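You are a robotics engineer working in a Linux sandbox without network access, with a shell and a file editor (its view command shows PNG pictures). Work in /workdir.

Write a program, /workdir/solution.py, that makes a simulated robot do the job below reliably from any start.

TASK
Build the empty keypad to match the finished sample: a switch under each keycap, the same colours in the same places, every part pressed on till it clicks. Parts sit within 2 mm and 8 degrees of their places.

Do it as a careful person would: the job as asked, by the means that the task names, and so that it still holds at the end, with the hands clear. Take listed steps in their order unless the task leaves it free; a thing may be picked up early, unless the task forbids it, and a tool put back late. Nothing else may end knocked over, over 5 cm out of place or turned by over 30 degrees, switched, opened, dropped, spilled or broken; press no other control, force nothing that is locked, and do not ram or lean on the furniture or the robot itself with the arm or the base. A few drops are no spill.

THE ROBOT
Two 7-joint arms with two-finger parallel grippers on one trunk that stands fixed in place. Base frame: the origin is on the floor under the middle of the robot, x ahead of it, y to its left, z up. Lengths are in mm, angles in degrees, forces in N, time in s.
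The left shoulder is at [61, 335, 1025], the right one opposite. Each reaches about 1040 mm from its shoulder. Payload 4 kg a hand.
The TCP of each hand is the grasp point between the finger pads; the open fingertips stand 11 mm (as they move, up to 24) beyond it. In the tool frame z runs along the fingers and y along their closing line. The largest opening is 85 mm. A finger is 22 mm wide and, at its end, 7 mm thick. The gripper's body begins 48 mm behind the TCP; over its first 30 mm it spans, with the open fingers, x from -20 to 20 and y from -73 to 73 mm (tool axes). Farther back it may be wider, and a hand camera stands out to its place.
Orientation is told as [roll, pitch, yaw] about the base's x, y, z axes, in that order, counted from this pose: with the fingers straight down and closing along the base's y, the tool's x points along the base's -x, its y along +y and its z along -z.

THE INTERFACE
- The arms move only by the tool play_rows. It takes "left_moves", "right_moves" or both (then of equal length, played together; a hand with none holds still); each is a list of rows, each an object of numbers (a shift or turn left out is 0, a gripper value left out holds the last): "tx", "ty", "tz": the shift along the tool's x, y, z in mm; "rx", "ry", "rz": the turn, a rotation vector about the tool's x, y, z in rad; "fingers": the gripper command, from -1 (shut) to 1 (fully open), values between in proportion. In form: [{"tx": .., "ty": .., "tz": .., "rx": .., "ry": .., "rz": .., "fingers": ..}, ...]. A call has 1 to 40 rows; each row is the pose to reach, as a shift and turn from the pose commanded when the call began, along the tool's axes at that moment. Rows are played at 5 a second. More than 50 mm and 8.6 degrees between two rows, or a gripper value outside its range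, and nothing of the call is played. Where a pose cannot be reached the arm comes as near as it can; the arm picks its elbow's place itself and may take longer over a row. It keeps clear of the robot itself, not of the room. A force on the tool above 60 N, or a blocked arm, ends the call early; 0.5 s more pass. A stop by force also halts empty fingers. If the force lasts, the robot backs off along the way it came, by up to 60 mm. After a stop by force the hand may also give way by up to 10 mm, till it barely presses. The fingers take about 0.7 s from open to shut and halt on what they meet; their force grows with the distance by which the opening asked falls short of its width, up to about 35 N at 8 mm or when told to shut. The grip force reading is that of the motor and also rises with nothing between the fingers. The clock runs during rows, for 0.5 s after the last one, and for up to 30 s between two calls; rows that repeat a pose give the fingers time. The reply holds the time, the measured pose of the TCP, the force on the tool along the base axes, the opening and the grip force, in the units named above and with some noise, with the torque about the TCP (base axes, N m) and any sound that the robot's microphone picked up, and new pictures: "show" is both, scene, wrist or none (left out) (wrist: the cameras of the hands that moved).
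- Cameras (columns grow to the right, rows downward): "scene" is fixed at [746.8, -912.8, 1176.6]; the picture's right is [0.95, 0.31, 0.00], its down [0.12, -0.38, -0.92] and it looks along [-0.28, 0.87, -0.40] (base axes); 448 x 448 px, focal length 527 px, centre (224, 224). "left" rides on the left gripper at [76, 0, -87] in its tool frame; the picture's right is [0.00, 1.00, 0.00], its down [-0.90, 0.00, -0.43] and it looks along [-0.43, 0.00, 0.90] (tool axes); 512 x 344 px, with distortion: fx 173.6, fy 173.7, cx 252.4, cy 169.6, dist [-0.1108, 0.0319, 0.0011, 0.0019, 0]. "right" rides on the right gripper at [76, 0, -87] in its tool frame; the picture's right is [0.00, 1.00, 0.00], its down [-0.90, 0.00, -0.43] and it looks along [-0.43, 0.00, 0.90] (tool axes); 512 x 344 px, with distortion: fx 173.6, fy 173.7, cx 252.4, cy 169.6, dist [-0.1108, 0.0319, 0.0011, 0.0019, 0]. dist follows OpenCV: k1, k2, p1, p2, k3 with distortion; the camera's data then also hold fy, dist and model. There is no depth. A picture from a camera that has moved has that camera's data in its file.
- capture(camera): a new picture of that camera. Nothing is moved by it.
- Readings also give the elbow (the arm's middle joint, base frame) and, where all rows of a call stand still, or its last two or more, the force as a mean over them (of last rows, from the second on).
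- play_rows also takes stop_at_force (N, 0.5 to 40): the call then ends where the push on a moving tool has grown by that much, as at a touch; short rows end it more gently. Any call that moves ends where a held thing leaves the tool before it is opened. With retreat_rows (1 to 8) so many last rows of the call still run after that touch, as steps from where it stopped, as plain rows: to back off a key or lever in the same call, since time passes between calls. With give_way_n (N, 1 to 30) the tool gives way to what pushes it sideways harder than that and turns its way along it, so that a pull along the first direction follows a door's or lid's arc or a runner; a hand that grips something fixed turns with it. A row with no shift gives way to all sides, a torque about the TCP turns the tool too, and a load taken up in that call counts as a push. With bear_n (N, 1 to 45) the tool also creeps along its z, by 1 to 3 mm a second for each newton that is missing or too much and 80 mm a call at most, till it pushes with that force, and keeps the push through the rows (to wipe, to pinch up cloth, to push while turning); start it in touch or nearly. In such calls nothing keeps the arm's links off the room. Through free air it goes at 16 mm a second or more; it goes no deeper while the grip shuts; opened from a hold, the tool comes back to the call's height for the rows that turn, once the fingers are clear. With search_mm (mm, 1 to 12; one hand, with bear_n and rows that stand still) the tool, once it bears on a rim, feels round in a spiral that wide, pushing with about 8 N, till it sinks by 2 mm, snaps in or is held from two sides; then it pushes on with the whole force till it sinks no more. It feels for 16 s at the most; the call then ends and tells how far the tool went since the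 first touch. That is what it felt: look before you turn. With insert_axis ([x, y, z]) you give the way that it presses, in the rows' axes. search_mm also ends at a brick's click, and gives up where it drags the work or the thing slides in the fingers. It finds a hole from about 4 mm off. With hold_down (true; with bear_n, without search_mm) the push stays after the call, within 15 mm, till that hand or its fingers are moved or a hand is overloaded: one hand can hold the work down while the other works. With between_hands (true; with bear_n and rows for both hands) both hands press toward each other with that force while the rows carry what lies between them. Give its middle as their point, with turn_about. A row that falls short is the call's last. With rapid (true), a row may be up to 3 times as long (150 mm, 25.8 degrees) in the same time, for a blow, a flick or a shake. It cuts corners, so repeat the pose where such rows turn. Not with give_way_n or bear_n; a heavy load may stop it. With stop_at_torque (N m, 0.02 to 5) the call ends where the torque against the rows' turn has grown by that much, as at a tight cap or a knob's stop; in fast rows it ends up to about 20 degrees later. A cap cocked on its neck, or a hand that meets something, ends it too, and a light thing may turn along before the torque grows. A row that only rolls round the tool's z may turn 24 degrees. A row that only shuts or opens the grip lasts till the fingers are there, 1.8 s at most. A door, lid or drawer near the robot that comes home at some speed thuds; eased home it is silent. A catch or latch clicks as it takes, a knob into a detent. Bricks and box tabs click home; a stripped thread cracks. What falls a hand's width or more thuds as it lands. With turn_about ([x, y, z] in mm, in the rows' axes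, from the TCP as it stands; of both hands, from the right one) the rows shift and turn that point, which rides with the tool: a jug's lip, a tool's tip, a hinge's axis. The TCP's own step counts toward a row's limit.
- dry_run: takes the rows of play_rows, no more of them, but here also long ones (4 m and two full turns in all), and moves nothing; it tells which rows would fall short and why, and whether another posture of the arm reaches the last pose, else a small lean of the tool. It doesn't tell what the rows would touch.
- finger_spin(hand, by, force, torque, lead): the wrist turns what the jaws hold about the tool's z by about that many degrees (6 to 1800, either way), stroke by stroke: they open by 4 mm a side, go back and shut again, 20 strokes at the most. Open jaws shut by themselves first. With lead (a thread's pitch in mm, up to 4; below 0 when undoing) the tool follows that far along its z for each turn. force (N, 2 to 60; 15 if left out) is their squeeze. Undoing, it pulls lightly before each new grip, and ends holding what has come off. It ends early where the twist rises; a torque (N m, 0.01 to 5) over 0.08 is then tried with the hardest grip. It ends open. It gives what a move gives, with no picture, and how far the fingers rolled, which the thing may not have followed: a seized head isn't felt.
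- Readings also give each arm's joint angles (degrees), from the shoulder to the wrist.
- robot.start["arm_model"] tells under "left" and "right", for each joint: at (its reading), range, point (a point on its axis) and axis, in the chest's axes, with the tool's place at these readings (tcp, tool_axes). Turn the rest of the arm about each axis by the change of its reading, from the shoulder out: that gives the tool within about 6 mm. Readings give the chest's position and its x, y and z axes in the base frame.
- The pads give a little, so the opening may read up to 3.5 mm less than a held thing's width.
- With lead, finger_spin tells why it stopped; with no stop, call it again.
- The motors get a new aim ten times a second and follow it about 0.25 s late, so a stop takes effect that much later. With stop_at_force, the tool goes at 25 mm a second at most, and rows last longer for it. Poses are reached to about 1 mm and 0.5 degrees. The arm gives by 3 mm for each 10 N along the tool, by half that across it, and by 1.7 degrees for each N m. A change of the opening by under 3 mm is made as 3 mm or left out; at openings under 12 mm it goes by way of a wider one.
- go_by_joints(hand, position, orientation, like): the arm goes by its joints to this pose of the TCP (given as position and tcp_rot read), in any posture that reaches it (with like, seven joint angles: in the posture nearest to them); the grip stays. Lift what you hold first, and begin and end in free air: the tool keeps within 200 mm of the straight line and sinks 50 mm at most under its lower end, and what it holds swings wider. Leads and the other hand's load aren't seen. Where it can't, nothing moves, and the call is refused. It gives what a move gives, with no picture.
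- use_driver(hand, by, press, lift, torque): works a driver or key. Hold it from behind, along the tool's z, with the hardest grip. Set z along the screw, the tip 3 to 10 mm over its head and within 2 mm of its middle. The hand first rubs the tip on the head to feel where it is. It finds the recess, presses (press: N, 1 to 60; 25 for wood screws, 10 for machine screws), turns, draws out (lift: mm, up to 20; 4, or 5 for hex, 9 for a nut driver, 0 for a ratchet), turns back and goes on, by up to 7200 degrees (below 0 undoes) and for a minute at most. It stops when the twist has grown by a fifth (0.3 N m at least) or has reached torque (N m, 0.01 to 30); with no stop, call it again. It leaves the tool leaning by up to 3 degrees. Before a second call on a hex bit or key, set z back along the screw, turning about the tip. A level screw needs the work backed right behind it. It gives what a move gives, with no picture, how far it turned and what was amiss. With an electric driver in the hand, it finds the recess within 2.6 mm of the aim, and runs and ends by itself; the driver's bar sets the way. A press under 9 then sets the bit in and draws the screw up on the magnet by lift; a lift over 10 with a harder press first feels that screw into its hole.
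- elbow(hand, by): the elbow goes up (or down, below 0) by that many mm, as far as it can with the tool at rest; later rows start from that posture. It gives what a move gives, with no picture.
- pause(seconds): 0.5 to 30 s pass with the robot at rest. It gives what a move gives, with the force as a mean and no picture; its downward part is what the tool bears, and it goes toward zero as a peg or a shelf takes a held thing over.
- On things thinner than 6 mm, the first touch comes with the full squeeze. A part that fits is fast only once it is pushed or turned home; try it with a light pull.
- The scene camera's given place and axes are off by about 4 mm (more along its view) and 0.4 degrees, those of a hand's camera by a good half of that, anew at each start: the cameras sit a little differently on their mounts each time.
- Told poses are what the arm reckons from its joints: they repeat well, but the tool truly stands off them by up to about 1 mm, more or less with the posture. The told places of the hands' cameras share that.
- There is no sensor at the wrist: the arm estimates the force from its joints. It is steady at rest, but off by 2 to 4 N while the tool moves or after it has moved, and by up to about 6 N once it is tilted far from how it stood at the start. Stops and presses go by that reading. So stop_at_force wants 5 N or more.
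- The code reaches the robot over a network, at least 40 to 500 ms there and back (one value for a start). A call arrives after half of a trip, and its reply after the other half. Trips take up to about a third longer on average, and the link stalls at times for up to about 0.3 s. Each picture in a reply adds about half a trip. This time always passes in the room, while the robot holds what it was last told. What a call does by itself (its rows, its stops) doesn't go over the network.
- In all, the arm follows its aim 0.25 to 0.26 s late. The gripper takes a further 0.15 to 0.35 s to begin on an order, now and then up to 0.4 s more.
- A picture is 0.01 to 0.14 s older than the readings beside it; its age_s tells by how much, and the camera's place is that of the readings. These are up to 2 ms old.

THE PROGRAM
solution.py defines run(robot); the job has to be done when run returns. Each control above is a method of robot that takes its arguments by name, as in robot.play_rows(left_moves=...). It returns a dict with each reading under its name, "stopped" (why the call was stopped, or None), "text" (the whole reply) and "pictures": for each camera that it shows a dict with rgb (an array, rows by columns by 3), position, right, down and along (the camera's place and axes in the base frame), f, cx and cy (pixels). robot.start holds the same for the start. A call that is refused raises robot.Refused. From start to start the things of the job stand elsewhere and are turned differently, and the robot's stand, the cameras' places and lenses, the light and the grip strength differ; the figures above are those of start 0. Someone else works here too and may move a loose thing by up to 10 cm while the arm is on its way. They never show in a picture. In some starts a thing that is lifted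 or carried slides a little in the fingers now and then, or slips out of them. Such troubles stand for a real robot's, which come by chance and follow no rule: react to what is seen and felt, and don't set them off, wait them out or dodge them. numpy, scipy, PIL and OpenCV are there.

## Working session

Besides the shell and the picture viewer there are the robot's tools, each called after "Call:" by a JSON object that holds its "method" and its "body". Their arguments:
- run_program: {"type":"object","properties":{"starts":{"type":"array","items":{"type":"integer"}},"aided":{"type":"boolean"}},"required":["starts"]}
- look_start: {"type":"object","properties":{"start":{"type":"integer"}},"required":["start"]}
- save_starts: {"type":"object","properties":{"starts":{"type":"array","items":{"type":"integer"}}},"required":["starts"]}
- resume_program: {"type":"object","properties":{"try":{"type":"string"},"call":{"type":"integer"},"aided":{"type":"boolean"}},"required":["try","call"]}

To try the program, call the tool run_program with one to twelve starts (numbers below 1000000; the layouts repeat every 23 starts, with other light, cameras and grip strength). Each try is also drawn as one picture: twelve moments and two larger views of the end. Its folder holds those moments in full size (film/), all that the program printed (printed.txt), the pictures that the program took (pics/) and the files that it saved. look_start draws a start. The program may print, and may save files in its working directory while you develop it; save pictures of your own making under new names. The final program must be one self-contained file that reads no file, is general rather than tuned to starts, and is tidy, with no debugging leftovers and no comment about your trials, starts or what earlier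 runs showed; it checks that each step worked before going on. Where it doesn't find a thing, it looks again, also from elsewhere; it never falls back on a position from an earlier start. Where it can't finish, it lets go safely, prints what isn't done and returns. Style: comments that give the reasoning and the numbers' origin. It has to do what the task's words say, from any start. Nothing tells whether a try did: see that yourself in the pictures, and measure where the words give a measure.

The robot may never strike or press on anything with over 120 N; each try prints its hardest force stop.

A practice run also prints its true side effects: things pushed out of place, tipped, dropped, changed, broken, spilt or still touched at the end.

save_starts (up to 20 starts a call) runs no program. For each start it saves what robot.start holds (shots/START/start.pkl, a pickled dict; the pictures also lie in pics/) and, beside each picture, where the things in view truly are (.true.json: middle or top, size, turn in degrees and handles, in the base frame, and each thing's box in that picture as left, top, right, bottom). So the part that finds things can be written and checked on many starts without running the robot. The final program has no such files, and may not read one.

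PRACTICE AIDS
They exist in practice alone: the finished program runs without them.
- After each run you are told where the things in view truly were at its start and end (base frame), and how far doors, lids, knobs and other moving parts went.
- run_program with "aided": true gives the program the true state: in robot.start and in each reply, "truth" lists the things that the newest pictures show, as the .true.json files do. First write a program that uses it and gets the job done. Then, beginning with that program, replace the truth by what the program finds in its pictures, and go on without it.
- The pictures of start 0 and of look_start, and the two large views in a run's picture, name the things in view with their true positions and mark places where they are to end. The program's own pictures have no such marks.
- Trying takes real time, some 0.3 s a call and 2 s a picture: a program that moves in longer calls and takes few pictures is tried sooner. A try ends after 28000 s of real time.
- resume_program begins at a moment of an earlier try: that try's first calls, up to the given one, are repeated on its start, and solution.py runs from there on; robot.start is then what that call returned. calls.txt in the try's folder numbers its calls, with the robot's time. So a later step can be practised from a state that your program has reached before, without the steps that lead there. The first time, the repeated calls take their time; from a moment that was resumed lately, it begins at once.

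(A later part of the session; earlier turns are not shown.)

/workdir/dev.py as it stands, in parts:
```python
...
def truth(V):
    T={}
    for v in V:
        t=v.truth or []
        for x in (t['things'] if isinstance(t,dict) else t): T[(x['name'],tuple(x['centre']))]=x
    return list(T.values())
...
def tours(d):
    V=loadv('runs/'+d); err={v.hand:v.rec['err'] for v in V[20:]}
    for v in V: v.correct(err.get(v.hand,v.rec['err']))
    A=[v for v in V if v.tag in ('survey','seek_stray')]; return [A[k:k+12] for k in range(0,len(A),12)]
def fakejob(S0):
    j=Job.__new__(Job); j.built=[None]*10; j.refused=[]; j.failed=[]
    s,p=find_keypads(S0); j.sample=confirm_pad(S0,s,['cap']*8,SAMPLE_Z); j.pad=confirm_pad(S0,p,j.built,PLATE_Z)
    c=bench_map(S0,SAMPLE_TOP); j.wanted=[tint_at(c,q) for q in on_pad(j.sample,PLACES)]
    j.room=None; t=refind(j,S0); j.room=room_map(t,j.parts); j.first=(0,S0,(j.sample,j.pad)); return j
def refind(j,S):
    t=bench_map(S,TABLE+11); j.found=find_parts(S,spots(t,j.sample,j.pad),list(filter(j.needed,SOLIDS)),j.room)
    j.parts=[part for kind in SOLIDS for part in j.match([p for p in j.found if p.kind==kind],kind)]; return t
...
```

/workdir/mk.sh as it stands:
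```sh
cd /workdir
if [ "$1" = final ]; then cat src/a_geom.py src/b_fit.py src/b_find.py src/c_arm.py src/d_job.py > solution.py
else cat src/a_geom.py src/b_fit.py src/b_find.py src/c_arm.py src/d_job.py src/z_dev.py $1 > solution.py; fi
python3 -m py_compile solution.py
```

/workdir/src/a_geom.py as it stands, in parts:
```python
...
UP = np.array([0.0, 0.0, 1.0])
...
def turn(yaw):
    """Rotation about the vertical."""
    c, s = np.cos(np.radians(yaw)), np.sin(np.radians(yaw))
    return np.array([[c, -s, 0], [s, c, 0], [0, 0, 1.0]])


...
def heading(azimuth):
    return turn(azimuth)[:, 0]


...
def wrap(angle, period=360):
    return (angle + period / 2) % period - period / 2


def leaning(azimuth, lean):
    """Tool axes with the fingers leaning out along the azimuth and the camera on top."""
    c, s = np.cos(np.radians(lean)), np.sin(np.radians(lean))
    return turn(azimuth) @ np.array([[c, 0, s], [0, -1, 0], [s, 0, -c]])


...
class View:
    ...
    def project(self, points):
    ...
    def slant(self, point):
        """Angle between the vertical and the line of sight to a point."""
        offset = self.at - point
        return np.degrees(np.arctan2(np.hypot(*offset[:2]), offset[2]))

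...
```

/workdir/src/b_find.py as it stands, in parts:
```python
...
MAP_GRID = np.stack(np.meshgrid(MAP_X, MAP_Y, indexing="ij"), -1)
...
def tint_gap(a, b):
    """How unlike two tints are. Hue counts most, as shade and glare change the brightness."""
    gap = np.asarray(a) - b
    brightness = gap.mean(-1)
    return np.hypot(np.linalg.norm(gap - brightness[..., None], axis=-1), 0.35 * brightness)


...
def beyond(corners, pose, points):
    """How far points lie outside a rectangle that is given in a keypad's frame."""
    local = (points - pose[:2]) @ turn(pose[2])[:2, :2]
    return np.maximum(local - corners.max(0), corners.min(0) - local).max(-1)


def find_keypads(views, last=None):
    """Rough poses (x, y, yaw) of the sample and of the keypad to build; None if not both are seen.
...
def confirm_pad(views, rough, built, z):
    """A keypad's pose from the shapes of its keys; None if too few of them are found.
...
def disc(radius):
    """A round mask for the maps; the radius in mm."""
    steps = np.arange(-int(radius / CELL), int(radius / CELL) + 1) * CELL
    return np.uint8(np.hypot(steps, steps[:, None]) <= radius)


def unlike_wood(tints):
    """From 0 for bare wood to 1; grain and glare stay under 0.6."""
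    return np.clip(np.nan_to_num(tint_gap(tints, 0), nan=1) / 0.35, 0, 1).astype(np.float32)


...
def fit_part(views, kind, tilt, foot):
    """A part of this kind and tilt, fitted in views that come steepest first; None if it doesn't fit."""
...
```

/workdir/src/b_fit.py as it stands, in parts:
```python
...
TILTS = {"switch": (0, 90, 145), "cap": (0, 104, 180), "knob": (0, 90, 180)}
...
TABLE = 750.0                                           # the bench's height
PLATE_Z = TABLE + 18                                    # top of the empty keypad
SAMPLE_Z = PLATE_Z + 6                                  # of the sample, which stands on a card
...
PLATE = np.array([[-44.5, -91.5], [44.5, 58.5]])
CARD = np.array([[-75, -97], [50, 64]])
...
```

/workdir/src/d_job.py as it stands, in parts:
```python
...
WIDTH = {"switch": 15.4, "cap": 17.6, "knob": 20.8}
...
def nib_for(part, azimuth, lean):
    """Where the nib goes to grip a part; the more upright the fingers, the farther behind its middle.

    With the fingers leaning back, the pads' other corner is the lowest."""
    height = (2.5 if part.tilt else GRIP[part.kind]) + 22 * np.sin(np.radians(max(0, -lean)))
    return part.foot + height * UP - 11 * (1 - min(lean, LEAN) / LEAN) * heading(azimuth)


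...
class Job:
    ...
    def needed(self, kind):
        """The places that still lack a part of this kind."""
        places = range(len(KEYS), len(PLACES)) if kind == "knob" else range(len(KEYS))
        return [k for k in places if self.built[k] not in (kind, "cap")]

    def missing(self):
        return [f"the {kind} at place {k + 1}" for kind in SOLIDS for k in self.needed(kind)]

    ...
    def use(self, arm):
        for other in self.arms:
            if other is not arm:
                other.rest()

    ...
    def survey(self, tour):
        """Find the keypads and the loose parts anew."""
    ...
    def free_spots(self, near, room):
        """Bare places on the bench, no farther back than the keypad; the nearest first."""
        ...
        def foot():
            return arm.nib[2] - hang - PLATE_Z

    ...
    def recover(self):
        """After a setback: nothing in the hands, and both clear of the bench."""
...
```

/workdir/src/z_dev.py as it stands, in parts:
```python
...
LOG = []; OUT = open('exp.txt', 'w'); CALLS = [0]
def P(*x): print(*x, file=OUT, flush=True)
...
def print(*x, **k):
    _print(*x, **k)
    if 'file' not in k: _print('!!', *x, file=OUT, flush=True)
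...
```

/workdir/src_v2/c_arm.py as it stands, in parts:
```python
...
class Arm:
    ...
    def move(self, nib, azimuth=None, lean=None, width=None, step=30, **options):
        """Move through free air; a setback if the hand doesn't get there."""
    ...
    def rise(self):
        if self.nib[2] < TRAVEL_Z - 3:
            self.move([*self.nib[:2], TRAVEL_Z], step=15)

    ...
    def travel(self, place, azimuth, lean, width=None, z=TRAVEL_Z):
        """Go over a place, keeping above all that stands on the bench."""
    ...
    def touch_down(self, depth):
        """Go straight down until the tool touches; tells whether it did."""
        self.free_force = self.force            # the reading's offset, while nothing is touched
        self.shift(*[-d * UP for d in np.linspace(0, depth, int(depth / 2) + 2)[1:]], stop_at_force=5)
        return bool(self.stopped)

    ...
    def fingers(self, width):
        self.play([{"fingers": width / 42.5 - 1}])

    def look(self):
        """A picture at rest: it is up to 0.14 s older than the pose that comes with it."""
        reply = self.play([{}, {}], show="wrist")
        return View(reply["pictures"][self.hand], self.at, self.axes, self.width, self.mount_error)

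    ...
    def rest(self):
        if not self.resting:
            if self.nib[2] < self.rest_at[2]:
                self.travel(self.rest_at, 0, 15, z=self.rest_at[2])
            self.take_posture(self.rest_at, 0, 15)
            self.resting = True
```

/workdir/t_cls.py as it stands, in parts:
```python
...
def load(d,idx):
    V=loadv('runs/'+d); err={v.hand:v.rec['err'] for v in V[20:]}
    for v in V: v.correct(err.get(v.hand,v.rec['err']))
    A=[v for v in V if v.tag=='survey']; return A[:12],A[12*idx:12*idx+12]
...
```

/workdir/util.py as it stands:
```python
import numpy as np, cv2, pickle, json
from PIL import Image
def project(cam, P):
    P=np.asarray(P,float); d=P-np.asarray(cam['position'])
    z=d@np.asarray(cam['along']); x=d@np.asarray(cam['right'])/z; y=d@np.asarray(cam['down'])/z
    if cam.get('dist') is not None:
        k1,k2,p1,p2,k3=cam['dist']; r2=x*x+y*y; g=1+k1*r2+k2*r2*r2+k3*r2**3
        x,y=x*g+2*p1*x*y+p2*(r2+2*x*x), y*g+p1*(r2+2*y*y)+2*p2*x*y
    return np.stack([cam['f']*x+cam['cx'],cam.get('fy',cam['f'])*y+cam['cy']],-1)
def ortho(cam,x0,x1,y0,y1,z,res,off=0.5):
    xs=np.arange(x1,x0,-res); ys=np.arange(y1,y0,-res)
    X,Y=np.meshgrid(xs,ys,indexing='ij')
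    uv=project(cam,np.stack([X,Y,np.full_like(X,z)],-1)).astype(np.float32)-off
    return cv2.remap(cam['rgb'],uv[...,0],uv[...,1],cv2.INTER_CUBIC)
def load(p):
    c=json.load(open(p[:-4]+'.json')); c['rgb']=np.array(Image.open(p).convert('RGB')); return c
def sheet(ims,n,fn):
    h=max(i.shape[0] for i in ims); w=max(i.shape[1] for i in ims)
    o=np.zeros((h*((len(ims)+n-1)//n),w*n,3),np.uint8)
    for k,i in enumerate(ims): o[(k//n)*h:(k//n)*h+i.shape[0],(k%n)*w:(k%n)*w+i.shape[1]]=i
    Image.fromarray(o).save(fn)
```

```bash
cd /workdir; for s in 23 26; do echo == $s; grep -v "bear\|touch\|time wall\|held \|place \|snap" runs/018_start$s/exp.txt | sed 's/err.*call/call/; s/ sample.*call/ call/' | awk '/^   (switch|cap|knob)/{o=""; n=split($0,a,"[()]"); for(i=2;i<=n;i+=2){split(a[i],b," "); m=b[length(b)]; if(a[i]~/ t/||m>0.2) o=o" ("a[i]")"}; printf " |%s %d%s", $1, n/2, o; if($1=="knob") print ""; next} /^pick .* t0 /{next} /picked/{next} /^survey/{printf "%s",$0; next} {print}' | cut -c1-190; done
```

```text
== 23
survey 0 pad [700.45 -44.5    0.06] call 42 |switch 8 |cap 8 |knob 2
DROP switch [664.63   3.03 812.  ] lean 15 call 97
!! Setback: test drop
survey 1 pad [700.09 -44.05   0.06] call 124 |switch 6 (689,74 t90 0.11) |cap 8 |knob 2
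pick switch [688.7   74.27] 119 t90 left cost 11 az -61 lean 30 open 27 call 229 pic 49
   put down [612.  16. 750.] yaw 240 tilt 0
!! Setback: a tipped switch has been turned, and may have fallen either way
survey 2 pad [699.59 -44.13   0.51] call 268 |switch 2 |cap 8 |knob 2
DROP switch [ 717.22 -106.45  812.  ] lean 45 call 275
!! Setback: test drop
survey 3 pad [699.7  -43.78   0.47] call 304 |switch 1 |cap 8 |knob 2
STRAY [702.  -60.5 774. ] pic 87
   rough [702.  -60.5 764. ] right 15.0 45 26.8
   got 17.6
   put down [612.  -8. 750.] yaw 60 tilt 0
!! Setback: a stray part has been put in the open
survey 4 pad [699.61 -43.73   0.51] call 371 |switch 2 (612,-6 t90 0.09) |cap 8 |knob 2
pick switch [612.47  -5.54] 85 t90 left cost 8 az -95 lean 45 open 27 call 392 pic 102
survey 5 pad [699.6  -43.8    0.44] call 428 |switch 1 (634,2 t145 0.14) |cap 8 |knob 2
pick switch [633.87   2.29] 54 t145 right cost 132 az 54 lean 60 open 21 call 428 pic 115
   put down [612.  -8. 750.] yaw 90 tilt 145
!! Setback: a tipped switch has been turned, and may have fallen either way
survey 6 pad [699.75 -43.68   0.54] call 467 |switch 1 (611,-14 t90 0.08) |cap 8 |knob 2
pick switch [610.95 -14.32] 91 t90 left cost 5 az -89 lean 60 open 27 call 467 pic 128
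   put down [600.  -8. 750.] yaw 90 tilt 0
!! Setback: a tipped switch has been turned, and may have fallen either way
survey 7 pad [699.69 -43.63   0.66] call 506 |switch 1 |cap 8 |knob 2
DROP knob [ 721.55 -262.63  812.  ] lean 45 call 535
!! Setback: test drop
survey 8 pad [699.61 -44.07   0.41] call 564 |switch 0 |cap 8 |knob 2 (510,-275 t90 0.43)
pick knob [ 510.14 -275.39] 271 t90 right cost 334 az -89 lean -30 open 27 call 587 pic 160
!! Setback: the fingers shut to 0.0 mm on a knob
survey 9 pad [699.84 -43.72   0.3 ] call 621 |switch 0 |cap 8 |knob 1
   put down [612. -80. 750.] yaw 60 tilt 0
!! Setback: a cap is no longer where it was
survey 10 pad [700.   -42.97   0.09] call 719 |switch 0 |cap 7 |knob 0
DROP cap [728.9  -21.44 812.  ] lean 30 call 772
!! Setback: test drop
survey 11 pad [699.76 -43.63   0.02] call 801 |switch 0 |cap 5 (802,-15 t104 0.10) |knob 0
!! Setback: the parts or places left are out of reach
survey 12 pad [699.17 -43.97   0.35] call 917 |switch 0 |cap 1 (802,-15 t104 0.11) |knob 0
!! Setback: the parts or places left are out of reach
survey 13 pad [698.99 -43.96   0.48] call 945 |switch 0 |cap 1 (802,-15 t104 0.12) |knob 0
pick cap [802.11 -14.75] 263 t104 right cost 881 az 83 lean 60 open 30 call 945 pic 248
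   put down [612. -20. 750.] yaw 90 tilt 0
!! Setback: a tipped cap has been turned, and may have fallen either way
survey 14 pad [698.6  -43.83   0.4 ] call 984 |switch 0 |cap 1 |knob 0
!! Setback: a cap is no longer where it was
survey 15 pad [699.14 -43.96   0.36] call 1014 |switch 0 |cap 1 |knob 0
DROP cap [676.6  -95.66 812.  ] lean 30 call 1021
!! Setback: test drop
survey 16 pad [699.16 -43.79   0.63] call 1050 |switch 0 |cap 0 |knob 0
STRAY [696.  -93.5 774. ] pic 299
   rough [696.  -93.5 774. ] left 0.0 45 26.8
   got 17.6
   put down [612. -68. 750.] yaw -60 tilt 0
!! Setback: a stray part has been put in the open
survey 17 pad [699.13 -43.91   0.12] call 1117 |switch 0 |cap 1 (612,-67 t104 0.15) |knob 0
pick cap [611.53 -66.76] 121 t104 left cost 5 az -59 lean 60 open 30 call 1117 pic 311
   put down [600. -56. 750.] yaw 240 tilt 0
!! Setback: a tipped cap has been turned, and may have fallen either way
== 26
survey 0 pad [749.9    6.27   0.02] call 42 |switch 8 |cap 8 |knob 2 (664,197 0.22)
DROP switch [713.44  27.33 812.  ] lean 30 call 98
!! Setback: test drop
survey 1 pad [750.     6.42  -0.23] call 125 |switch 6 (762,155 t90 0.10) |cap 8 |knob 2 (651,104 0.23)
DROP switch [755.56  37.66 812.  ] lean 60 call 224
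!! Setback: test drop
survey 2 pad [750.09   6.42  -0.57] call 253 |switch 2 (763,155 t90 0.12) (722,103 t90 0.13) |cap 8 |knob 2
pick switch [762.79 155.35] 140 t90 left cost 3 az -40 lean 60 open 27 call 253 pic 62
   put down [684. 136. 750.] yaw 60 tilt 0
!! Setback: a tipped switch has been turned, and may have fallen either way
survey 3 pad [749.9    6.53  -0.63] call 292 |switch 2 (722,103 t90 0.09) |cap 8 |knob 2 (664,197 0.22)
pick switch [721.79 102.69] 100 t90 left cost 4 az -80 lean 60 open 27 call 315 pic 78
   put down [696. 112. 750.] yaw 90 tilt 0
!! Setback: a tipped switch has been turned, and may have fallen either way
survey 4 pad [749.95   6.19  -0.73] call 354 |switch 1 (695,100 t90 0.09) |cap 8 |knob 2 (651,104 0.22)
pick switch [695.22 100.41] 270 t90 right cost 12 az 90 lean 45 open 27 call 354 pic 91
   put down [612.  16. 750.] yaw 120 tilt 0
!! Setback: a tipped switch has been turned, and may have fallen either way
survey 5 pad [750.03   6.65  -0.63] call 393 |switch 1 (620,-0 t90 0.08) |cap 8 |knob 2
pick switch [620.45  -0.37] 300 t90 left cost 11 az -60 lean 0 open 27 call 393 pic 104
!! Setback: the fingers shut to 0.0 mm on a switch
survey 6 pad [749.9    6.24  -0.66] call 427 |switch 1 (640,-95 t145 0.10) |cap 8 |knob 2 (664,197 0.22)
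pick switch [639.98 -95.37] 122 t145 left cost 1 az -58 lean 45 open 27 call 427 pic 117
   put down [636. -44. 750.] yaw 240 tilt 90
!! Setback: a tipped switch has been turned, and may have fallen either way
survey 7 pad [750.23   6.12  -0.73] call 466 |switch 1 (634,-47 t90 0.10) |cap 8 |knob 2 (651,104 0.23)
pick switch [633.63 -46.73] 237 t90 right cost 2 az 57 lean 60 open 27 call 466 pic 130
   put down [624. -32. 750.] yaw -60 tilt 0
!! Setback: a tipped switch has been turned, and may have fallen either way
survey 8 pad [750.02   6.58  -0.65] call 505 |switch 1 |cap 8 |knob 2
DROP knob [735.21  -0.97 812.  ] lean 45 call 533
!! Setback: test drop
survey 9 pad [750.     5.63  -0.43] call 562 |switch 0 |cap 8 |knob 1 (664,197 0.23)
STRAY [754.5  10.  774. ] pic 171
   rough [754.5  10.  764. ] left 0.0 60 26.8
   got 20.9
   put down [624.  16. 750.] yaw -30 tilt 0
!! Setback: a stray part has been put in the open
survey 10 pad [749.94   5.73  -0.4 ] call 629 |switch 0 |cap 8 |knob 2 (636,10 t180 0.13)
pick knob [635.73  10.29] -19 t180 left cost 7 az -4 lean 60 open 33 call 649 pic 186
   put down [624.  16. 750.] yaw 240 tilt 90
!! Setback: a tipped knob has been turned, and may have fallen either way
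survey 11 pad [750.06   5.87  -0.39] call 688 |switch 0 |cap 8 |knob 1 (627,14 t90 0.27)
pick knob [626.77  13.8 ] 239 t90 right cost 10 az 59 lean 60 open 33 call 688 pic 199
   put down [612.  16. 750.] yaw -60 tilt 0
!! Setback: a tipped knob has been turned, and may have fallen either way
survey 12 pad [750.04   5.9   -0.38] call 727 |switch 0 |cap 8 |knob 1 (614,14 0.21)
DROP cap [761.17 -20.2  812.  ] lean 60 call 826
!! Setback: test drop
survey 13 pad [750.03   3.53  -0.37] call 855 |switch 0 |cap 5 (717,551 t104 0.36) |knob 0
   put down [660. -68. 750.] yaw 60 tilt 0
pick cap [717.4  551.43] 189 t104 left cost 10 az 9 lean 60 open 30 call 953 pic 250
!! Setback: a cap is no longer where it was
survey 14 pad [749.73   3.48  -0.37] call 983 |switch 0 |cap 0 |knob 0
STRAY [747. -14. 774.] pic 275
   rough [747. -14. 770.] right 15.0 45 26.8
!! Setback: the fingers shut to 0.0 mm on a knob
survey 16 pad [751.12   3.55  -0.33] call 1045 |switch 0 |cap 0 |knob 0
STRAY [751.5 -17.  774. ] pic 299
   rough [751.5 -17.  770. ] left 0.0 45 26.8
   got 18.1
   put down [660.  -8. 750.] yaw -60 tilt 0
!! Setback: a stray part has been put in the open
survey 17 pad [751.03   3.82  -0.46] call 1112 |switch 0 |cap 1 (660,-8 t180 0.11) |knob 0
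pick cap [660.05  -7.74] 26 t180 left cost 3 az -64 lean 60 open 30 call 1112 pic 311
   put down [648.   4. 750.] yaw 240 tilt 104
!! Setback: a tipped cap has been turned, and may have fallen either way
survey 18 pad [751.07   3.63  -0.46] call 1151 |switch 0 |cap 1 (648,2 t104 0.10) |knob 0
pick cap [647.57   2.41] 239 t104 right cost 5 az 59 lean 60 open 30 call 1151 pic 324
   put down [636.   4. 750.] yaw 120 tilt 0
!! Setback: a tipped cap has been turned, and may have fallen either way
survey 19 pad [751.31   3.55  -0.27] call 1190 |switch 0 |cap 1 |knob 0
DROP cap [725.78  -1.39 812.  ] lean 30 call 1197
!! Setback: test drop
```

```bash
cd /workdir; export OMP_NUM_THREADS=1; cat > x_right.py <<'E'

# experiment: lay parts down and stand them up again in several ways
def seen_as(job, arm, kind, at):
    v = arm.look()
    c = [p for t in TILTS[kind] for d in (0 * UP, 14 * heading(arm.azimuth), -14 * heading(arm.azimuth)) for p in [fit_part([v], kind, t, at + d)] if p]
    return min(c, key=lambda p: p.misfit, default=None)
def handle(job, arm, part, az, l1, l2, ahead, spot, az2, pics):
    nib = nib_for(part, az, l1) - ahead * heading(az)
    op = WIDTH[part.kind] + 12
    arm.travel(nib, az, l1, width=op); arm.move(nib + 22 * UP, step=15); arm.move(nib, step=5, stop_at_force=8); arm.fingers(0); w = arm.width
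    mid = arm.axes.T @ (part.foot + 7 * UP - arm.nib)
    arm.rise(); to = spot + 6 * UP - leaning(az2, l2) @ mid
    arm.travel(to, az2, l2); arm.move([*to[:2], TABLE + 24], step=15)
    if pics: arm.look()
    arm.touch_down(28); z = arm.nib[2] - TABLE; f = arm.load()
    if pics: arm.look()
    arm.fingers(op)
    if pics: arm.look()
    arm.rise()
    return 'w %.1f z %.1f F%s' % (w, z, f.round())
def build(job, tour):
    job.survey(0)
    arm = job.arms[0]; job.use(arm)
    first = job.pad[0] < 720
    for kind, ways in (('switch', [(60, -30, 0), (60, -30, 5), (30, -30, 3), (45, -30, 3), (45, -30, 0)] * 2), ('cap' if first else 'knob', [(60, -30, 0), (60, -30, 5), (45, -30, 3), (45, -30, 0)])):
        part = min((p for p in job.parts if p.kind == kind and p.foot[1] > 0), key=lambda p: p.foot[0]); job.parts.remove(part)
        spot = job.free_spots(np.array([600, 120.0]), 50)[0]
        for l1, l2, ahead in ways:
            try:
                for k in range(3):
                    if part.tilt == TILTS[kind][1]: break
                    az = 90 + wrap(part.yaw - 90, 180 if part.tilt % 180 else 90) - 180 if kind != 'knob' or part.tilt == 90 else -90
                    # lay it down with its top towards the hand
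                    r = handle(job, arm, part, az, -15 if part.tilt == 0 else 30, 60 if part.tilt == 0 else 30, 0, spot, -80, False)
                    arm.travel(spot, -80, 45, width=45); part = seen_as(job, arm, kind, spot)
                    P('  laid', r, part.tilt, (part.foot - spot)[:2], '%.0f %.2f' % (part.yaw, part.misfit))
                az = wrap(part.yaw + 180)
                if not -140 < az < 30: P('  wrong way'); handle(job, arm, part, wrap(part.yaw), 30, 30, 0, spot, 60, False); arm.travel(spot, -80, 45, width=45); part = seen_as(job, arm, kind, spot); az = wrap(part.yaw + 180)
                n = len(LOG)
                r = handle(job, arm, part, az, l1, l2, ahead, spot, -80, True)
                arm.travel(spot, -80, 45, width=45); part = seen_as(job, arm, kind, spot)
                P('RIGHT', kind, l1, l2, ahead, 'pic', n, r, '->', part.tilt, ((part.foot - spot) @ turn(-80))[:2], '%.0f %.2f' % (part.yaw, part.misfit))
            except (Setback, job.robot.Refused, AttributeError) as e:
                P('!!', e); job.recover(); job.survey(0); job.use(arm)
                part = min((p for p in job.parts if p.kind == kind), key=lambda p: np.linalg.norm(p.foot - spot)); job.parts.remove(part)
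        job.parts.append(part)
    job.built = ['cap'] * 10
Job.build = build
PATIENCE = 1
E
sh mk.sh x_right.py
```

```text
(no output)
```

Call:
{"method": "run_program", "body": {"starts": [23,26], "aided": true}}

```text
start 23: the program ran to its end; ended at 1026 s after 605 calls; force stops 0; side effects: none; picture: runs/019_start23/film.png
truly, at the start (base frame, mm): key switch middle [663.0, 186.0, 758.0], turned 126.0 degrees; key switch middle [625.0, 62.0, 758.0], turned -24.0 degrees; key switch middle [604.0, 228.0, 758.0], turned -166.0 degrees; key switch middle [567.0, -84.0, 758.0], turned 75.0 degrees; key switch middle [738.0, 256.0, 758.0], turned 34.0 degrees; key switch middle [726.0, 128.0, 758.0], turned -101.0 degrees; key switch middle [679.0, 103.0, 758.0], turned 58.0 degrees; key switch middle [669.0, 241.0, 758.0], turned -128.0 degrees; green keycap middle [534.0, -291.0, 756.0], turned 92.0 degrees; white keycap middle [536.0, -133.0, 756.0], turned -171.0 degrees; red keycap middle [516.0, -86.0, 756.0], turned -87.0 degrees; blue keycap middle [592.0, -124.0, 756.0], turned -180.0 degrees; orange keycap middle [712.0, -430.0, 756.0], turned -83.0 degrees; purple keycap middle [581.0, -234.0, 756.0], turned 27.0 degrees; yellow keycap middle [565.0, 74.0, 756.0], turned -60.0 degrees; black keycap middle [562.0, -359.0, 756.0], turned -24.0 degrees
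truly, at the end (base frame, mm): key switch middle [663.0, 186.0, 758.0], turned 126.0 degrees; key switch middle [626.0, 61.0, 758.0], turned -24.0 degrees; key switch middle [603.0, 119.0, 758.0], turned -174.0 degrees; key switch middle [567.0, -84.0, 758.0], turned 75.0 degrees; key switch middle [738.0, 256.0, 758.0], turned 34.0 degrees; key switch middle [726.0, 128.0, 758.0], turned -101.0 degrees; key switch middle [679.0, 103.0, 758.0], turned 58.0 degrees; key switch middle [669.0, 241.0, 758.0], turned -128.0 degrees; green keycap middle [534.0, -291.0, 756.0], turned 92.0 degrees; white keycap middle [536.0, -133.0, 756.0], turned -171.0 degrees; red keycap middle [516.0, -86.0, 756.0], turned -87.0 degrees; blue keycap middle [592.0, -124.0, 756.0], turned -180.0 degrees; orange keycap middle [712.0, -430.0, 756.0], turned -83.0 degrees; purple keycap middle [581.0, -234.0, 756.0], turned 27.0 degrees; yellow keycap middle [576.0, 150.0, 756.0], turned 107.0 degrees; black keycap middle [562.0, -359.0, 756.0], turned -24.0 degrees
Done: every part clicked into its place.

start 26: the program ran to its end; ended at 1173 s after 626 calls; force stops 0; side effects: none; picture: runs/019_start26/film.png
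truly, at the start (base frame, mm): key switch middle [691.0, 147.0, 758.0], turned 114.0 degrees; key switch middle [794.0, 146.0, 758.0], turned -43.0 degrees; key switch middle [625.0, 220.0, 758.0], turned -61.0 degrees; key switch middle [732.0, 394.0, 758.0], turned -75.0 degrees; key switch middle [639.0, 159.0, 758.0], turned -69.0 degrees; key switch middle [641.0, 289.0, 758.0], turned -147.0 degrees; key switch middle [724.0, 196.0, 758.0], turned -159.0 degrees; key switch middle [650.0, 324.0, 758.0], turned 80.0 degrees; green keycap middle [667.0, -9.0, 756.0], turned -120.0 degrees; white keycap middle [643.0, 59.0, 756.0], turned 30.0 degrees; red keycap middle [632.0, -267.0, 756.0], turned -136.0 degrees; blue keycap middle [664.0, -121.0, 756.0], turned -167.0 degrees; orange keycap middle [581.0, -259.0, 756.0], turned -108.0 degrees; purple keycap middle [738.0, -124.0, 756.0], turned 140.0 degrees; yellow keycap middle [581.0, -125.0, 756.0], turned -46.0 degrees; black keycap middle [610.0, -191.0, 756.0], turned -101.0 degrees
truly, at the end (base frame, mm): key switch middle [691.0, 147.0, 758.0], turned 114.0 degrees; key switch middle [794.0, 146.0, 758.0], turned -43.0 degrees; key switch middle [607.0, 106.0, 758.0], turned -82.0 degrees; key switch middle [732.0, 394.0, 758.0], turned -75.0 degrees; key switch middle [639.0, 159.0, 758.0], turned -69.0 degrees; key switch middle [641.0, 289.0, 758.0], turned -147.0 degrees; key switch middle [724.0, 196.0, 758.0], turned -159.0 degrees; key switch middle [650.0, 324.0, 758.0], turned 80.0 degrees; green keycap middle [667.0, -9.0, 756.0], turned -120.0 degrees; white keycap middle [643.0, 59.0, 756.0], turned 30.0 degrees; red keycap middle [632.0, -267.0, 756.0], turned -136.0 degrees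; blue keycap middle [664.0, -121.0, 756.0], turned -167.0 degrees; orange keycap middle [581.0, -259.0, 756.0], turned -108.0 degrees; purple keycap middle [738.0, -124.0, 756.0], turned 140.0 degrees; yellow keycap middle [581.0, -125.0, 756.0], turned -46.0 degrees; black keycap middle [610.0, -191.0, 756.0], turned -101.0 degrees
Done: every part clicked into its place.
```

```bash
cd /workdir; for s in 23 26; do grep "RIGHT\|laid\|!!\|wrong\|Error" runs/019_start$s/exp.txt | cut -c1-150; done
```

```text
  laid w 15.2 z 0.8 F[-0.  2.  1.] 90 [0.84 0.31] 100 0.08
RIGHT switch 60 -30 0 pic 19 w 15.2 z 12.1 F[-1.  0.  2.] -> 0 [ 0.41 -2.47] 13 0.10
  laid w 15.2 z 0.7 F[0. 0. 1.] 90 [-1.59  0.6 ] 100 0.09
RIGHT switch 60 -30 5 pic 24 w 15.2 z 11.8 F[-1.  1. -0.] -> 0 [3.35 0.41] 10 0.11
  laid w 15.2 z 0.8 F[-1.  2. -0.] 90 [-0.27  1.96] 100 0.09
RIGHT switch 30 -30 3 pic 29 w 15.2 z 11.9 F[-0.  0. -0.] -> 0 [5.11 0.22] 11 0.10
  laid w 15.2 z 0.8 F[0. 1. 2.] 90 [-1.72  0.55] 100 0.09
RIGHT switch 45 -30 3 pic 34 w 15.2 z 12.2 F[0. 1. 1.] -> 0 [ 2.95 -0.54] 14 0.09
  laid w 15.2 z 0.7 F[-2. -2.  2.] 90 [-1.47  1.48] 100 0.10
RIGHT switch 45 -30 0 pic 39 w 15.2 z 12.0 F[ 1.  2. -1.] -> 90 [19.51 -1.37] 274 0.18
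  wrong way
!! it found no way there; nothing moved
  laid w 15.2 z 0.6 F[-2.  1.  0.] 90 [-1.2  1.7] 104 0.09
RIGHT switch 60 -30 5 pic 56 w 15.6 z 11.9 F[0. 1. 2.] -> 0 [-0.03  1.17] 11 0.10
  laid w 15.6 z 0.4 F[1. 0. 0.] 90 [-0.66  2.15] 97 0.08
RIGHT switch 30 -30 3 pic 61 w 15.6 z 12.0 F[-0. -1.  2.] -> 0 [5.58 0.58] 10 0.10
  laid w 15.2 z 0.6 F[ 1.  0. -0.] 90 [-1.2   2.28] 102 0.10
RIGHT switch 45 -30 3 pic 66 w 15.2 z 11.9 F[-1. -0.  1.] -> 0 [ 6.98 -0.57] 3 0.11
  laid w 15.2 z 0.5 F[-0. -0.  1.] 90 [ 2.8  -1.17] 104 0.12
RIGHT switch 45 -30 0 pic 71 w 15.2 z 12.1 F[-0. -0. -0.] -> 0 [6.43 2.46] 8 0.09
  laid w 17.6 z 0.6 F[0. 0. 0.] 180 [-0.8  14.48] 8 0.14
  laid w 17.6 z 2.8 F[-0.  1. -1.] 180 [-0.61 -0.34] 10 0.16
  laid w 17.6 z 2.1 F[-0.  0.  2.] 180 [ 1.59 -0.26] 11 0.16
  wrong way
RIGHT cap 60 -30 0 pic 79 w 17.6 z 11.9 F[-1.  1. -1.] -> 104 [-3.68 -3.8 ] 101 0.10
RIGHT cap 60 -30 5 pic 83 w 17.6 z 12.1 F[-2.  2.  1.] -> 0 [2.14 0.78] 10 0.13
  laid w 17.6 z 0.7 F[-0.  2. -2.] 180 [-4.36 13.38] 9 0.16
  laid w 17.6 z 2.8 F[ 0. -2. -0.] 180 [-0.73 -0.81] 9 0.17
  laid w 17.6 z 2.7 F[-1.  2. -1.] 180 [ 0.6  -0.26] 11 0.17
  wrong way
RIGHT cap 45 -30 3 pic 91 w 17.6 z 11.9 F[ 0. -0. -1.] -> 104 [ 0.66 -0.81] 101 0.10
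RIGHT cap 45 -30 0 pic 95 w 17.6 z 12.0 F[0. 0. 1.] -> 0 [11.03 -0.69] 17 0.12
!! Done: every part clicked into its place.
  laid w 15.3 z 0.3 F[-1. -0.  2.] 90 [4.16 1.85] 92 0.07
RIGHT switch 60 -30 0 pic 19 w 15.3 z 11.7 F[-1. -1.  2.] -> 0 [1.23 2.79] 10 0.07
  laid w 15.3 z 0.4 F[ 0. -1.  2.] 90 [1.49 3.2 ] 101 0.07
RIGHT switch 60 -30 5 pic 24 w 15.3 z 11.6 F[ 0. -2.  2.] -> 0 [0.51 1.7 ] 10 0.07
  laid w 15.3 z 0.2 F[-1.  0.  0.] 90 [4.33 3.07] 100 0.07
RIGHT switch 30 -30 3 pic 29 w 15.3 z 11.6 F[1. 2. 1.] -> 0 [5.9  2.61] 10 0.05
  laid w 15.3 z 0.4 F[2. 0. 0.] 90 [0.3  1.09] 93 0.08
RIGHT switch 45 -30 3 pic 34 w 15.3 z 11.7 F[-1. -1.  2.] -> 0 [6.51 1.88] 10 0.07
  laid w 15.3 z 0.3 F[0. 1. 1.] 90 [1.98 5.6 ] 89 0.08
RIGHT switch 45 -30 0 pic 39 w 15.3 z 11.6 F[-0. -2.  0.] -> 90 [16.33  2.94] 279 0.11
  wrong way
!! it found no way there; nothing moved
  laid w 15.3 z 0.4 F[1. 0. 2.] 90 [ 3.35 -0.28] 110 0.09
RIGHT switch 60 -30 5 pic 56 w 15.5 z 11.6 F[-0.  0.  0.] -> 0 [1.84 1.82] 11 0.06
  laid w 15.3 z 0.3 F[ 0.  0. -2.] 90 [2.91 1.47] 97 0.07
RIGHT switch 30 -30 3 pic 61 w 15.3 z 11.6 F[-0.  0. -1.] -> 0 [5.65 1.41] 10 0.06
  laid w 15.3 z 0.3 F[2. 1. 1.] 90 [-1.26  1.48] 100 0.09
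RIGHT switch 45 -30 3 pic 66 w 15.3 z 11.4 F[1. 0. 0.] -> 0 [4.48 0.5 ] 5 0.07
  laid w 15.3 z 0.3 F[1. 1. 1.] 90 [3.42 0.09] 109 0.08
RIGHT switch 45 -30 0 pic 71 w 15.3 z 11.7 F[1. 2. 1.] -> 90 [17.19  5.77] 278 0.08
!! 'NoneType' object has no attribute 'tilt'
  laid w 20.9 z 19.2 F[1. 0. 0.] 0 [ -3.45 -13.06] -10 0.16
!! the left hand didn't get to [597. 198. 761.]: stopped in row 6 (left hand): the force on the tool changed by as much as was asked; the commanded po
!! the left hand didn't get to [596. 197. 761.]: stopped in row 5 (left hand): the force on the tool changed by as much as was asked; the commanded po
!! the left hand didn't get to [596. 197. 761.]: stopped in row 6 (left hand): the force on the tool changed by as much as was asked; the commanded po
!! Done: every part clicked into its place.
```

```bash
cd /workdir; export OMP_NUM_THREADS=1; cat > t_b.py <<'E'
from dev import *
def crop(v,p,r=26,f=3.4):
    c=v.project(p).astype(int); im=cv2.copyMakeBorder(v.rgb.astype(np.uint8),60,60,60,60,cv2.BORDER_CONSTANT)[c[1]+60-r:c[1]+60+r,c[0]+60-r:c[0]+60+r]
    im=cv2.resize(im,None,fx=f,fy=f,interpolation=cv2.INTER_CUBIC); cv2.circle(im,(int((r+.5)*f),)*2,2,(255,0,255),-1); return im
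def row(S,p,n=4): 
    p=np.array(p,float); return [crop(v,p) for v in sorted(S,key=lambda v:v.slant(p))[:n]]
T=tours('018_start23'); U=tours('018_start26'); print([t[0].tag[:3] for t in T],[t[0].tag[:3] for t in U])
st=lambda T:[t for t in T if t[0].tag=='seek_stray']; sv=lambda T:[t for t in T if t[0].tag=='survey']
ims=row(sv(T)[8],(510,-275,760))+row(sv(T)[9],(510,-275,760))
ims+=row(st(T)[0],(702,-60.5,774))+row(st(T)[1],(696,-93.5,774))+row(st(U)[0],(754.5,10,774))+row(st(U)[1],(747,-14,774))+row(st(U)[2],(751.5,-17,774))+row(sv(U)[13],(717,551,758))
sheet(ims,8,'v/a.png')
for S in st(T)+st(U): print([(x['name'],x['centre'],x['tilt']) for x in truth(S) if x['centre'][2]>765 and x['tilt']>3])
E
python3 t_b.py; grep -A4 "survey 9" runs/018_start23/exp.txt | tail -2;  grep -A7 "survey 9" runs/018_start23/exp.txt | grep pick
```

```text
['sur', 'sur', 'sur', 'sur', 'see', 'sur', 'sur', 'sur', 'sur', 'sur', 'sur', 'sur', 'sur', 'sur', 'sur', 'sur', 'sur', 'sur', 'see', 'sur'] ['sur', 'sur', 'sur', 'sur', 'sur', 'sur', 'sur', 'sur', 'sur', 'sur', 'see', 'sur', 'sur', 'sur', 'sur', 'sur', 'see', 'sur', 'see', 'sur', 'sur', 'sur']
   knob (795,-248 0.17)
  time wall 2232 cpu 590 sim 1449 [('look', 173, 260), ('move', 425, 1013), ('sim', 0, 0)]
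pick knob [ 795.23 -247.94] -4 t0 right cost 325 az -4 lean 45 open 33 call 621 pic 173
   picked [ 795.29 -248.22] misfit 0.12 w 20.7 hang 5.5Traceback (most recent call last):
  File "/workdir/t_b.py", line 10, in <module>
    ims+=row(st(T)[0],(702,-60.5,774))+row(st(T)[1],(696,-93.5,774))+row(st(U)[0],(754.5,10,774))+row(st(U)[1],(747,-14,774))+row(st(U)[2],(751.5,-17,774))+row(sv(U)[13],(717,551,758))
                                                                     ~~~^^^^^^^^^^^^^^^^^^^^^^^^^
  File "/workdir/t_b.py", line 6, in row
    p=np.array(p,float); return [crop(v,p) for v in sorted(S,key=lambda v:v.slant(p))[:n]]
                                 ~~~~^^^^^
  File "/workdir/t_b.py", line 4, in crop
    im=cv2.resize(im,None,fx=f,fy=f,interpolation=cv2.INTER_CUBIC); cv2.circle(im,(int((r+.5)*f),)*2,2,(255,0,255),-1); return im
cv2.error: OpenCV(4.12.0) /io/opencv/modules/imgproc/src/resize.cpp:4208: error: (-215:Assertion failed) !ssize.empty() in function 'resize'
```

View /workdir/v/a.png

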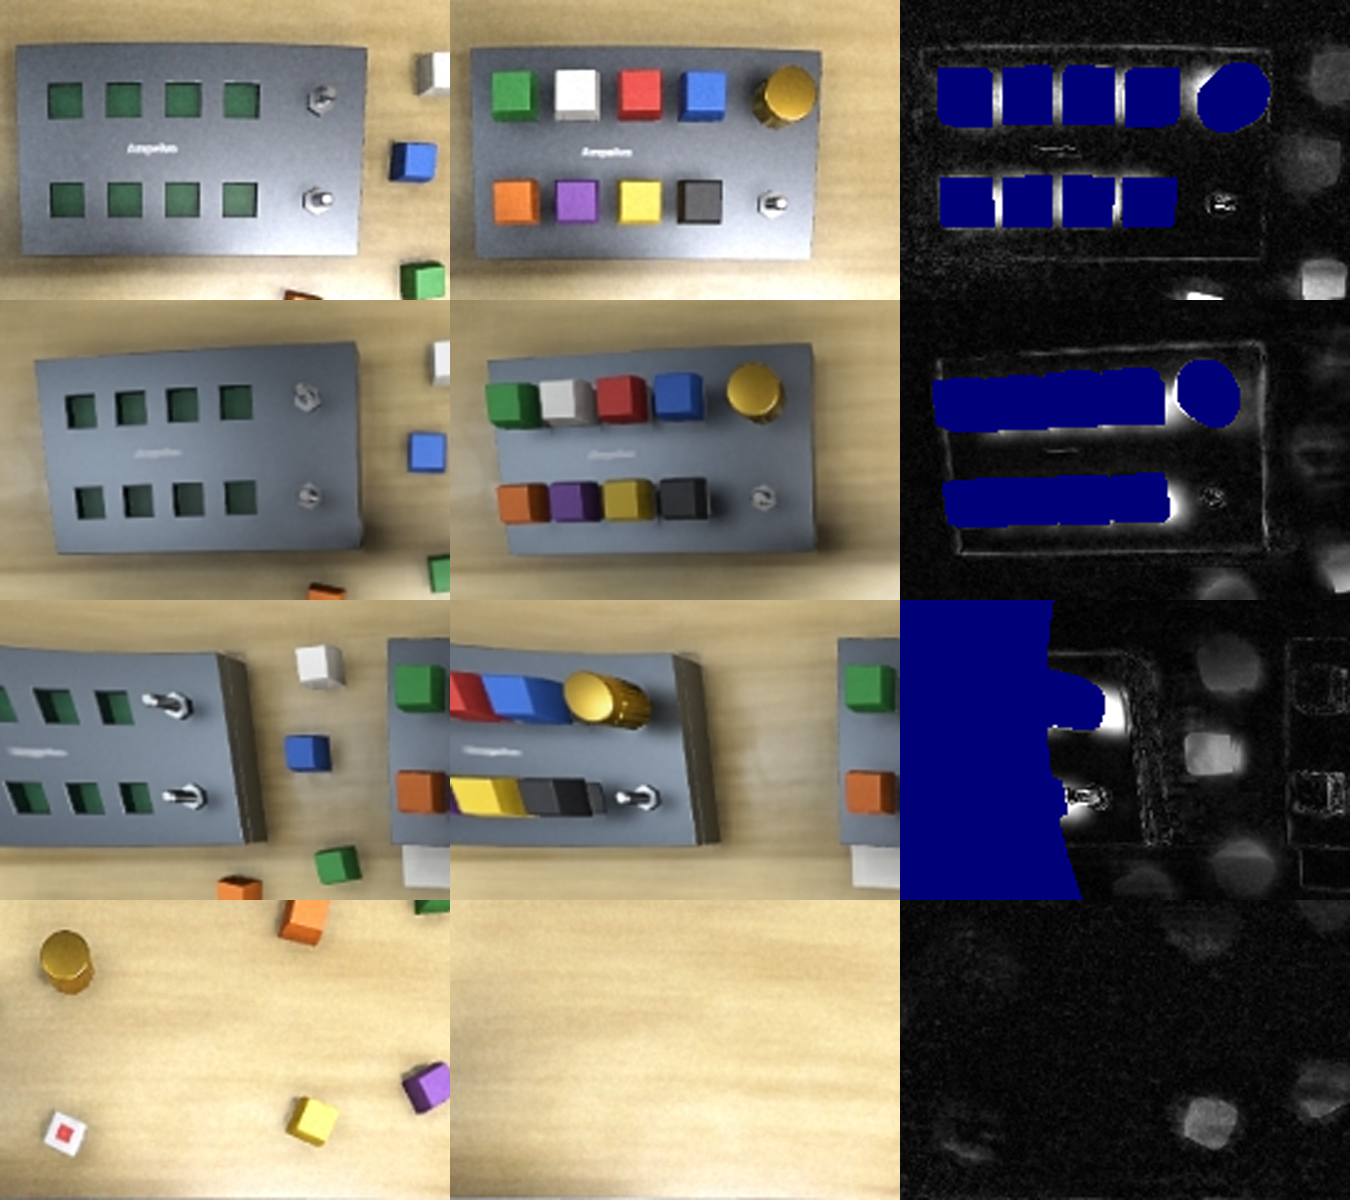

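```bash
cd /workdir; export OMP_NUM_THREADS=1; sed -i 's/c=v.project(p).astype(int);/c=v.project(p).astype(int).clip(0,[511,343]);/; s/row(sv(T)\[9\],(510,-275,760))/row(sv(T)[8],(795,-248,760))/' t_b.py; python3 t_b.py | tail -5
```

```text
[('key switch', [705.0, -57.0, 776.0], 90)]
[('yellow keycap', [695.0, -97.0, 777.0], 104)]
[]
[('yellow keycap', [748.0, -11.0, 774.0], 180)]
[('yellow keycap', [751.0, -15.0, 774.0], 180)]
```

View /workdir/v/a.png

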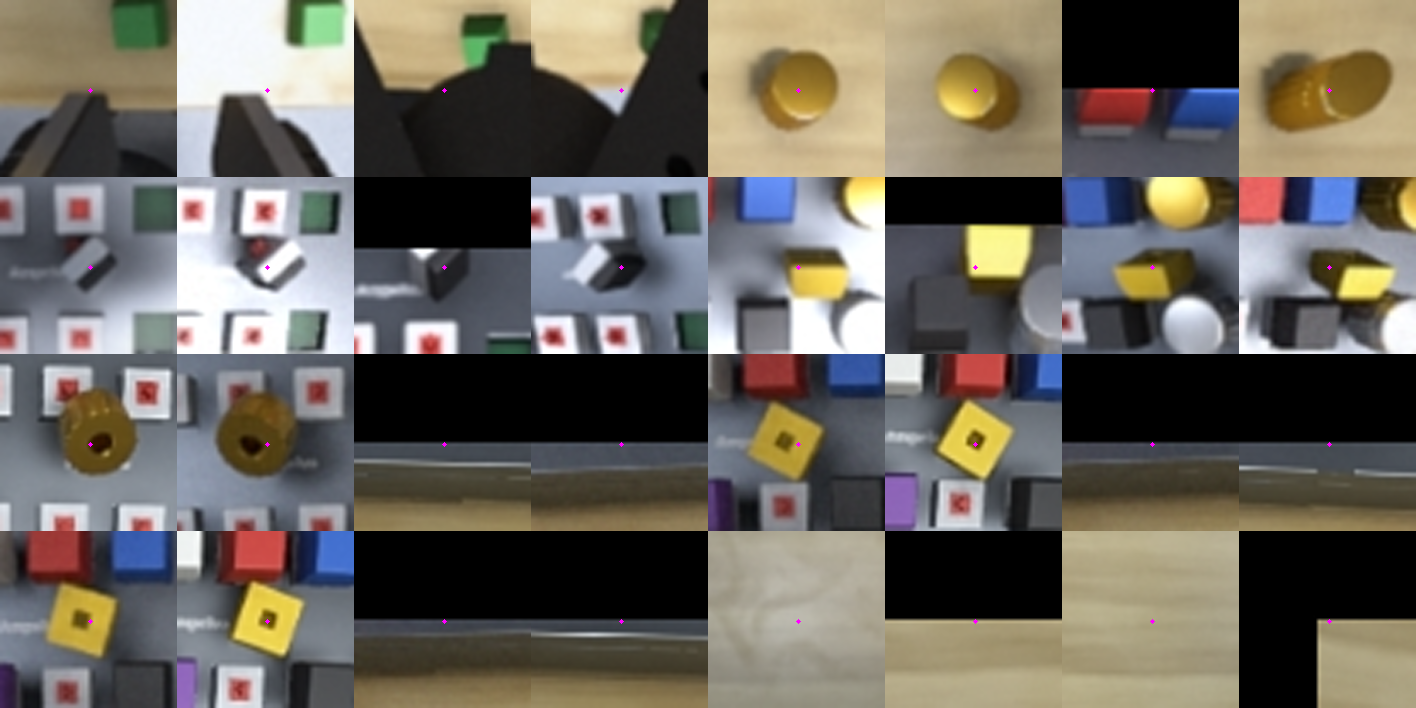

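```bash
cd /workdir; export OMP_NUM_THREADS=1; cat > t_a.py <<'E'
from dev import *
import dev
from multiprocessing import Pool
def score_map(tints,sample,pad):
    odd=unlike_wood(tints); keypads=(beyond(CARD, sample, MAP_GRID) < 3) | (beyond(PLATE, pad, MAP_GRID) < 3); odd[keypads]=1
    small=cv2.morphologyEx(odd, cv2.MORPH_TOPHAT, disc(18))*~keypads
    k=np.float32(disc(8))/disc(8).sum()
    return cv2.filter2D(small,-1,k), cv2.filter2D(np.float32(np.nan_to_num(tint_gap(tints,0))),-1,k)
def work(a):
    d,idx=a; T=[t for t in tours(d) if t[0].tag=='survey']; j=fakejob(T[0]); out=[]
    for i in idx:
        S=T[i]; j.built=S[0].rec['built']
        if i:
            s,p=find_keypads(S,[j.sample,j.pad]); j.sample=confirm_pad(S,s,['cap']*8,SAMPLE_Z); j.pad=confirm_pad(S,p,j.built,PLATE_Z)
        t=refind(j,S); sc,gp=score_map(t,j.sample,j.pad); o=[]; rest=[]
        for p in j.found:
            near=np.linalg.norm(MAP_GRID-p.foot[:2],axis=2)<5; s=sc[near].max(); g=min([tint_gap(p.tint,j.wanted[k]) for k in j.needed(p.kind)]) if p.kind!='switch' else 0
            if p.misfit>0.3 or p not in j.parts or s<0.5 or g>0.3 or p.kind=='knob': o.append('%s%s%d(%.0f,%.0f m%.2f s%.2f w%.2f g%.2f)'%('' if p in j.parts else '*',p.kind[0],p.tilt,*p.foot[:2],p.misfit,s,tint_gap(p.tint,0),g))
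            else: rest.append((s,tint_gap(p.tint,0),g))
        r=np.array(rest+[[1,1,0]]); out.append('%s %d n=%d/%d rest s>%.2f w>%.2f g<%.2f '%(d[-2:],i,len(j.parts),len(j.missing()),r[:,0].min(),r[:,1].min(),r[:,2].max())+' '.join(o))
    return '\n'.join(out)
with Pool(2) as P: print('\n'.join(P.map(work,[('018_start23',(0,8,9,11)),('018_start26',(0,10,11,13)),('017_start6',(0,3,7)),('017_start5',(0,)),('017_start7',(0,)),('017_start11',(0,))],1)))
E
time python3 t_a.py
```

```text
23 0 n=18/18 rest s>0.61 w>0.21 g<0.19 s0(567,-85 m0.10 s0.50 w0.37 g0.00) k0(543,-44 m0.16 s0.88 w0.50 g0.35) k0(609,-58 m0.18 s0.69 w0.28 g0.08)
23 8 n=10/10 rest s>0.53 w>0.23 g<0.25 k0(608,-58 m0.17 s0.65 w0.29 g0.13) *k0(795,-248 m0.19 s0.95 w0.60 g0.43) k90(510,-275 m0.43 s0.24 w0.03 g0.22) *k90(862,-123 m0.45 s0.24 w0.15 g0.26)
23 9 n=9/9 rest s>0.62 w>0.24 g<0.24 k0(795,-248 m0.17 s0.97 w0.61 g0.45)
23 11 n=5/5 rest s>0.52 w>0.37 g<0.28 
26 0 n=18/18 rest s>0.53 w>0.28 g<0.18 k0(651,104 m0.19 s0.98 w0.60 g0.05) k0(664,197 m0.22 s0.77 w0.29 g0.05)
26 10 n=10/10 rest s>0.75 w>0.27 g<0.14 k180(636,10 m0.13 s0.95 w0.53 g0.08) k0(664,197 m0.18 s0.80 w0.31 g0.05) *c104(718,552 m0.35 s0.22 w0.21 g0.10)
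26 11 n=9/9 rest s>0.71 w>0.27 g<0.12 k90(627,14 m0.27 s0.97 w0.65 g0.15) *k0(723,-330 m0.40 s0.14 w0.31 g0.85)
26 13 n=5/5 rest s>0.74 w>0.28 g<0.13 c104(717,551 m0.36 s0.23 w0.21 g0.10)
t6 0 n=18/18 rest s>0.57 w>0.30 g<0.24 k0(655,89 m0.21 s0.97 w0.58 g0.10) k0(674,209 m0.27 s0.76 w0.30 g0.08)
t6 3 n=9/9 rest s>0.77 w>0.21 g<0.23 k90(569,-135 m0.43 s0.60 w0.17 g0.22)
t6 7 n=1/1 rest s>1.00 w>1.00 g<0.00 k90(567,-136 m0.41 s0.53 w0.19 g0.16)
t5 0 n=18/18 rest s>0.62 w>0.17 g<0.18 k0(626,62 m0.23 s0.79 w0.29 g0.06) k0(666,180 m0.25 s0.95 w0.53 g0.02)
t7 0 n=18/18 rest s>0.61 w>0.32 g<0.23 k0(628,180 m0.24 s0.90 w0.33 g0.07) k0(784,126 m0.24 s0.81 w0.68 g0.06)
11 0 n=18/18 rest s>0.51 w>0.22 g<0.13 k0(591,43 m0.16 s0.87 w0.29 g0.05) k0(675,73 m0.19 s0.97 w0.55 g0.11) *c104(716,-134 m0.40 s0.07 w0.28 g0.19) *c104(733,141 m0.46 s0.23 w0.17 g0.15)
real	5m3.922s
user	9m13.494s
sys	0m2.708s
```

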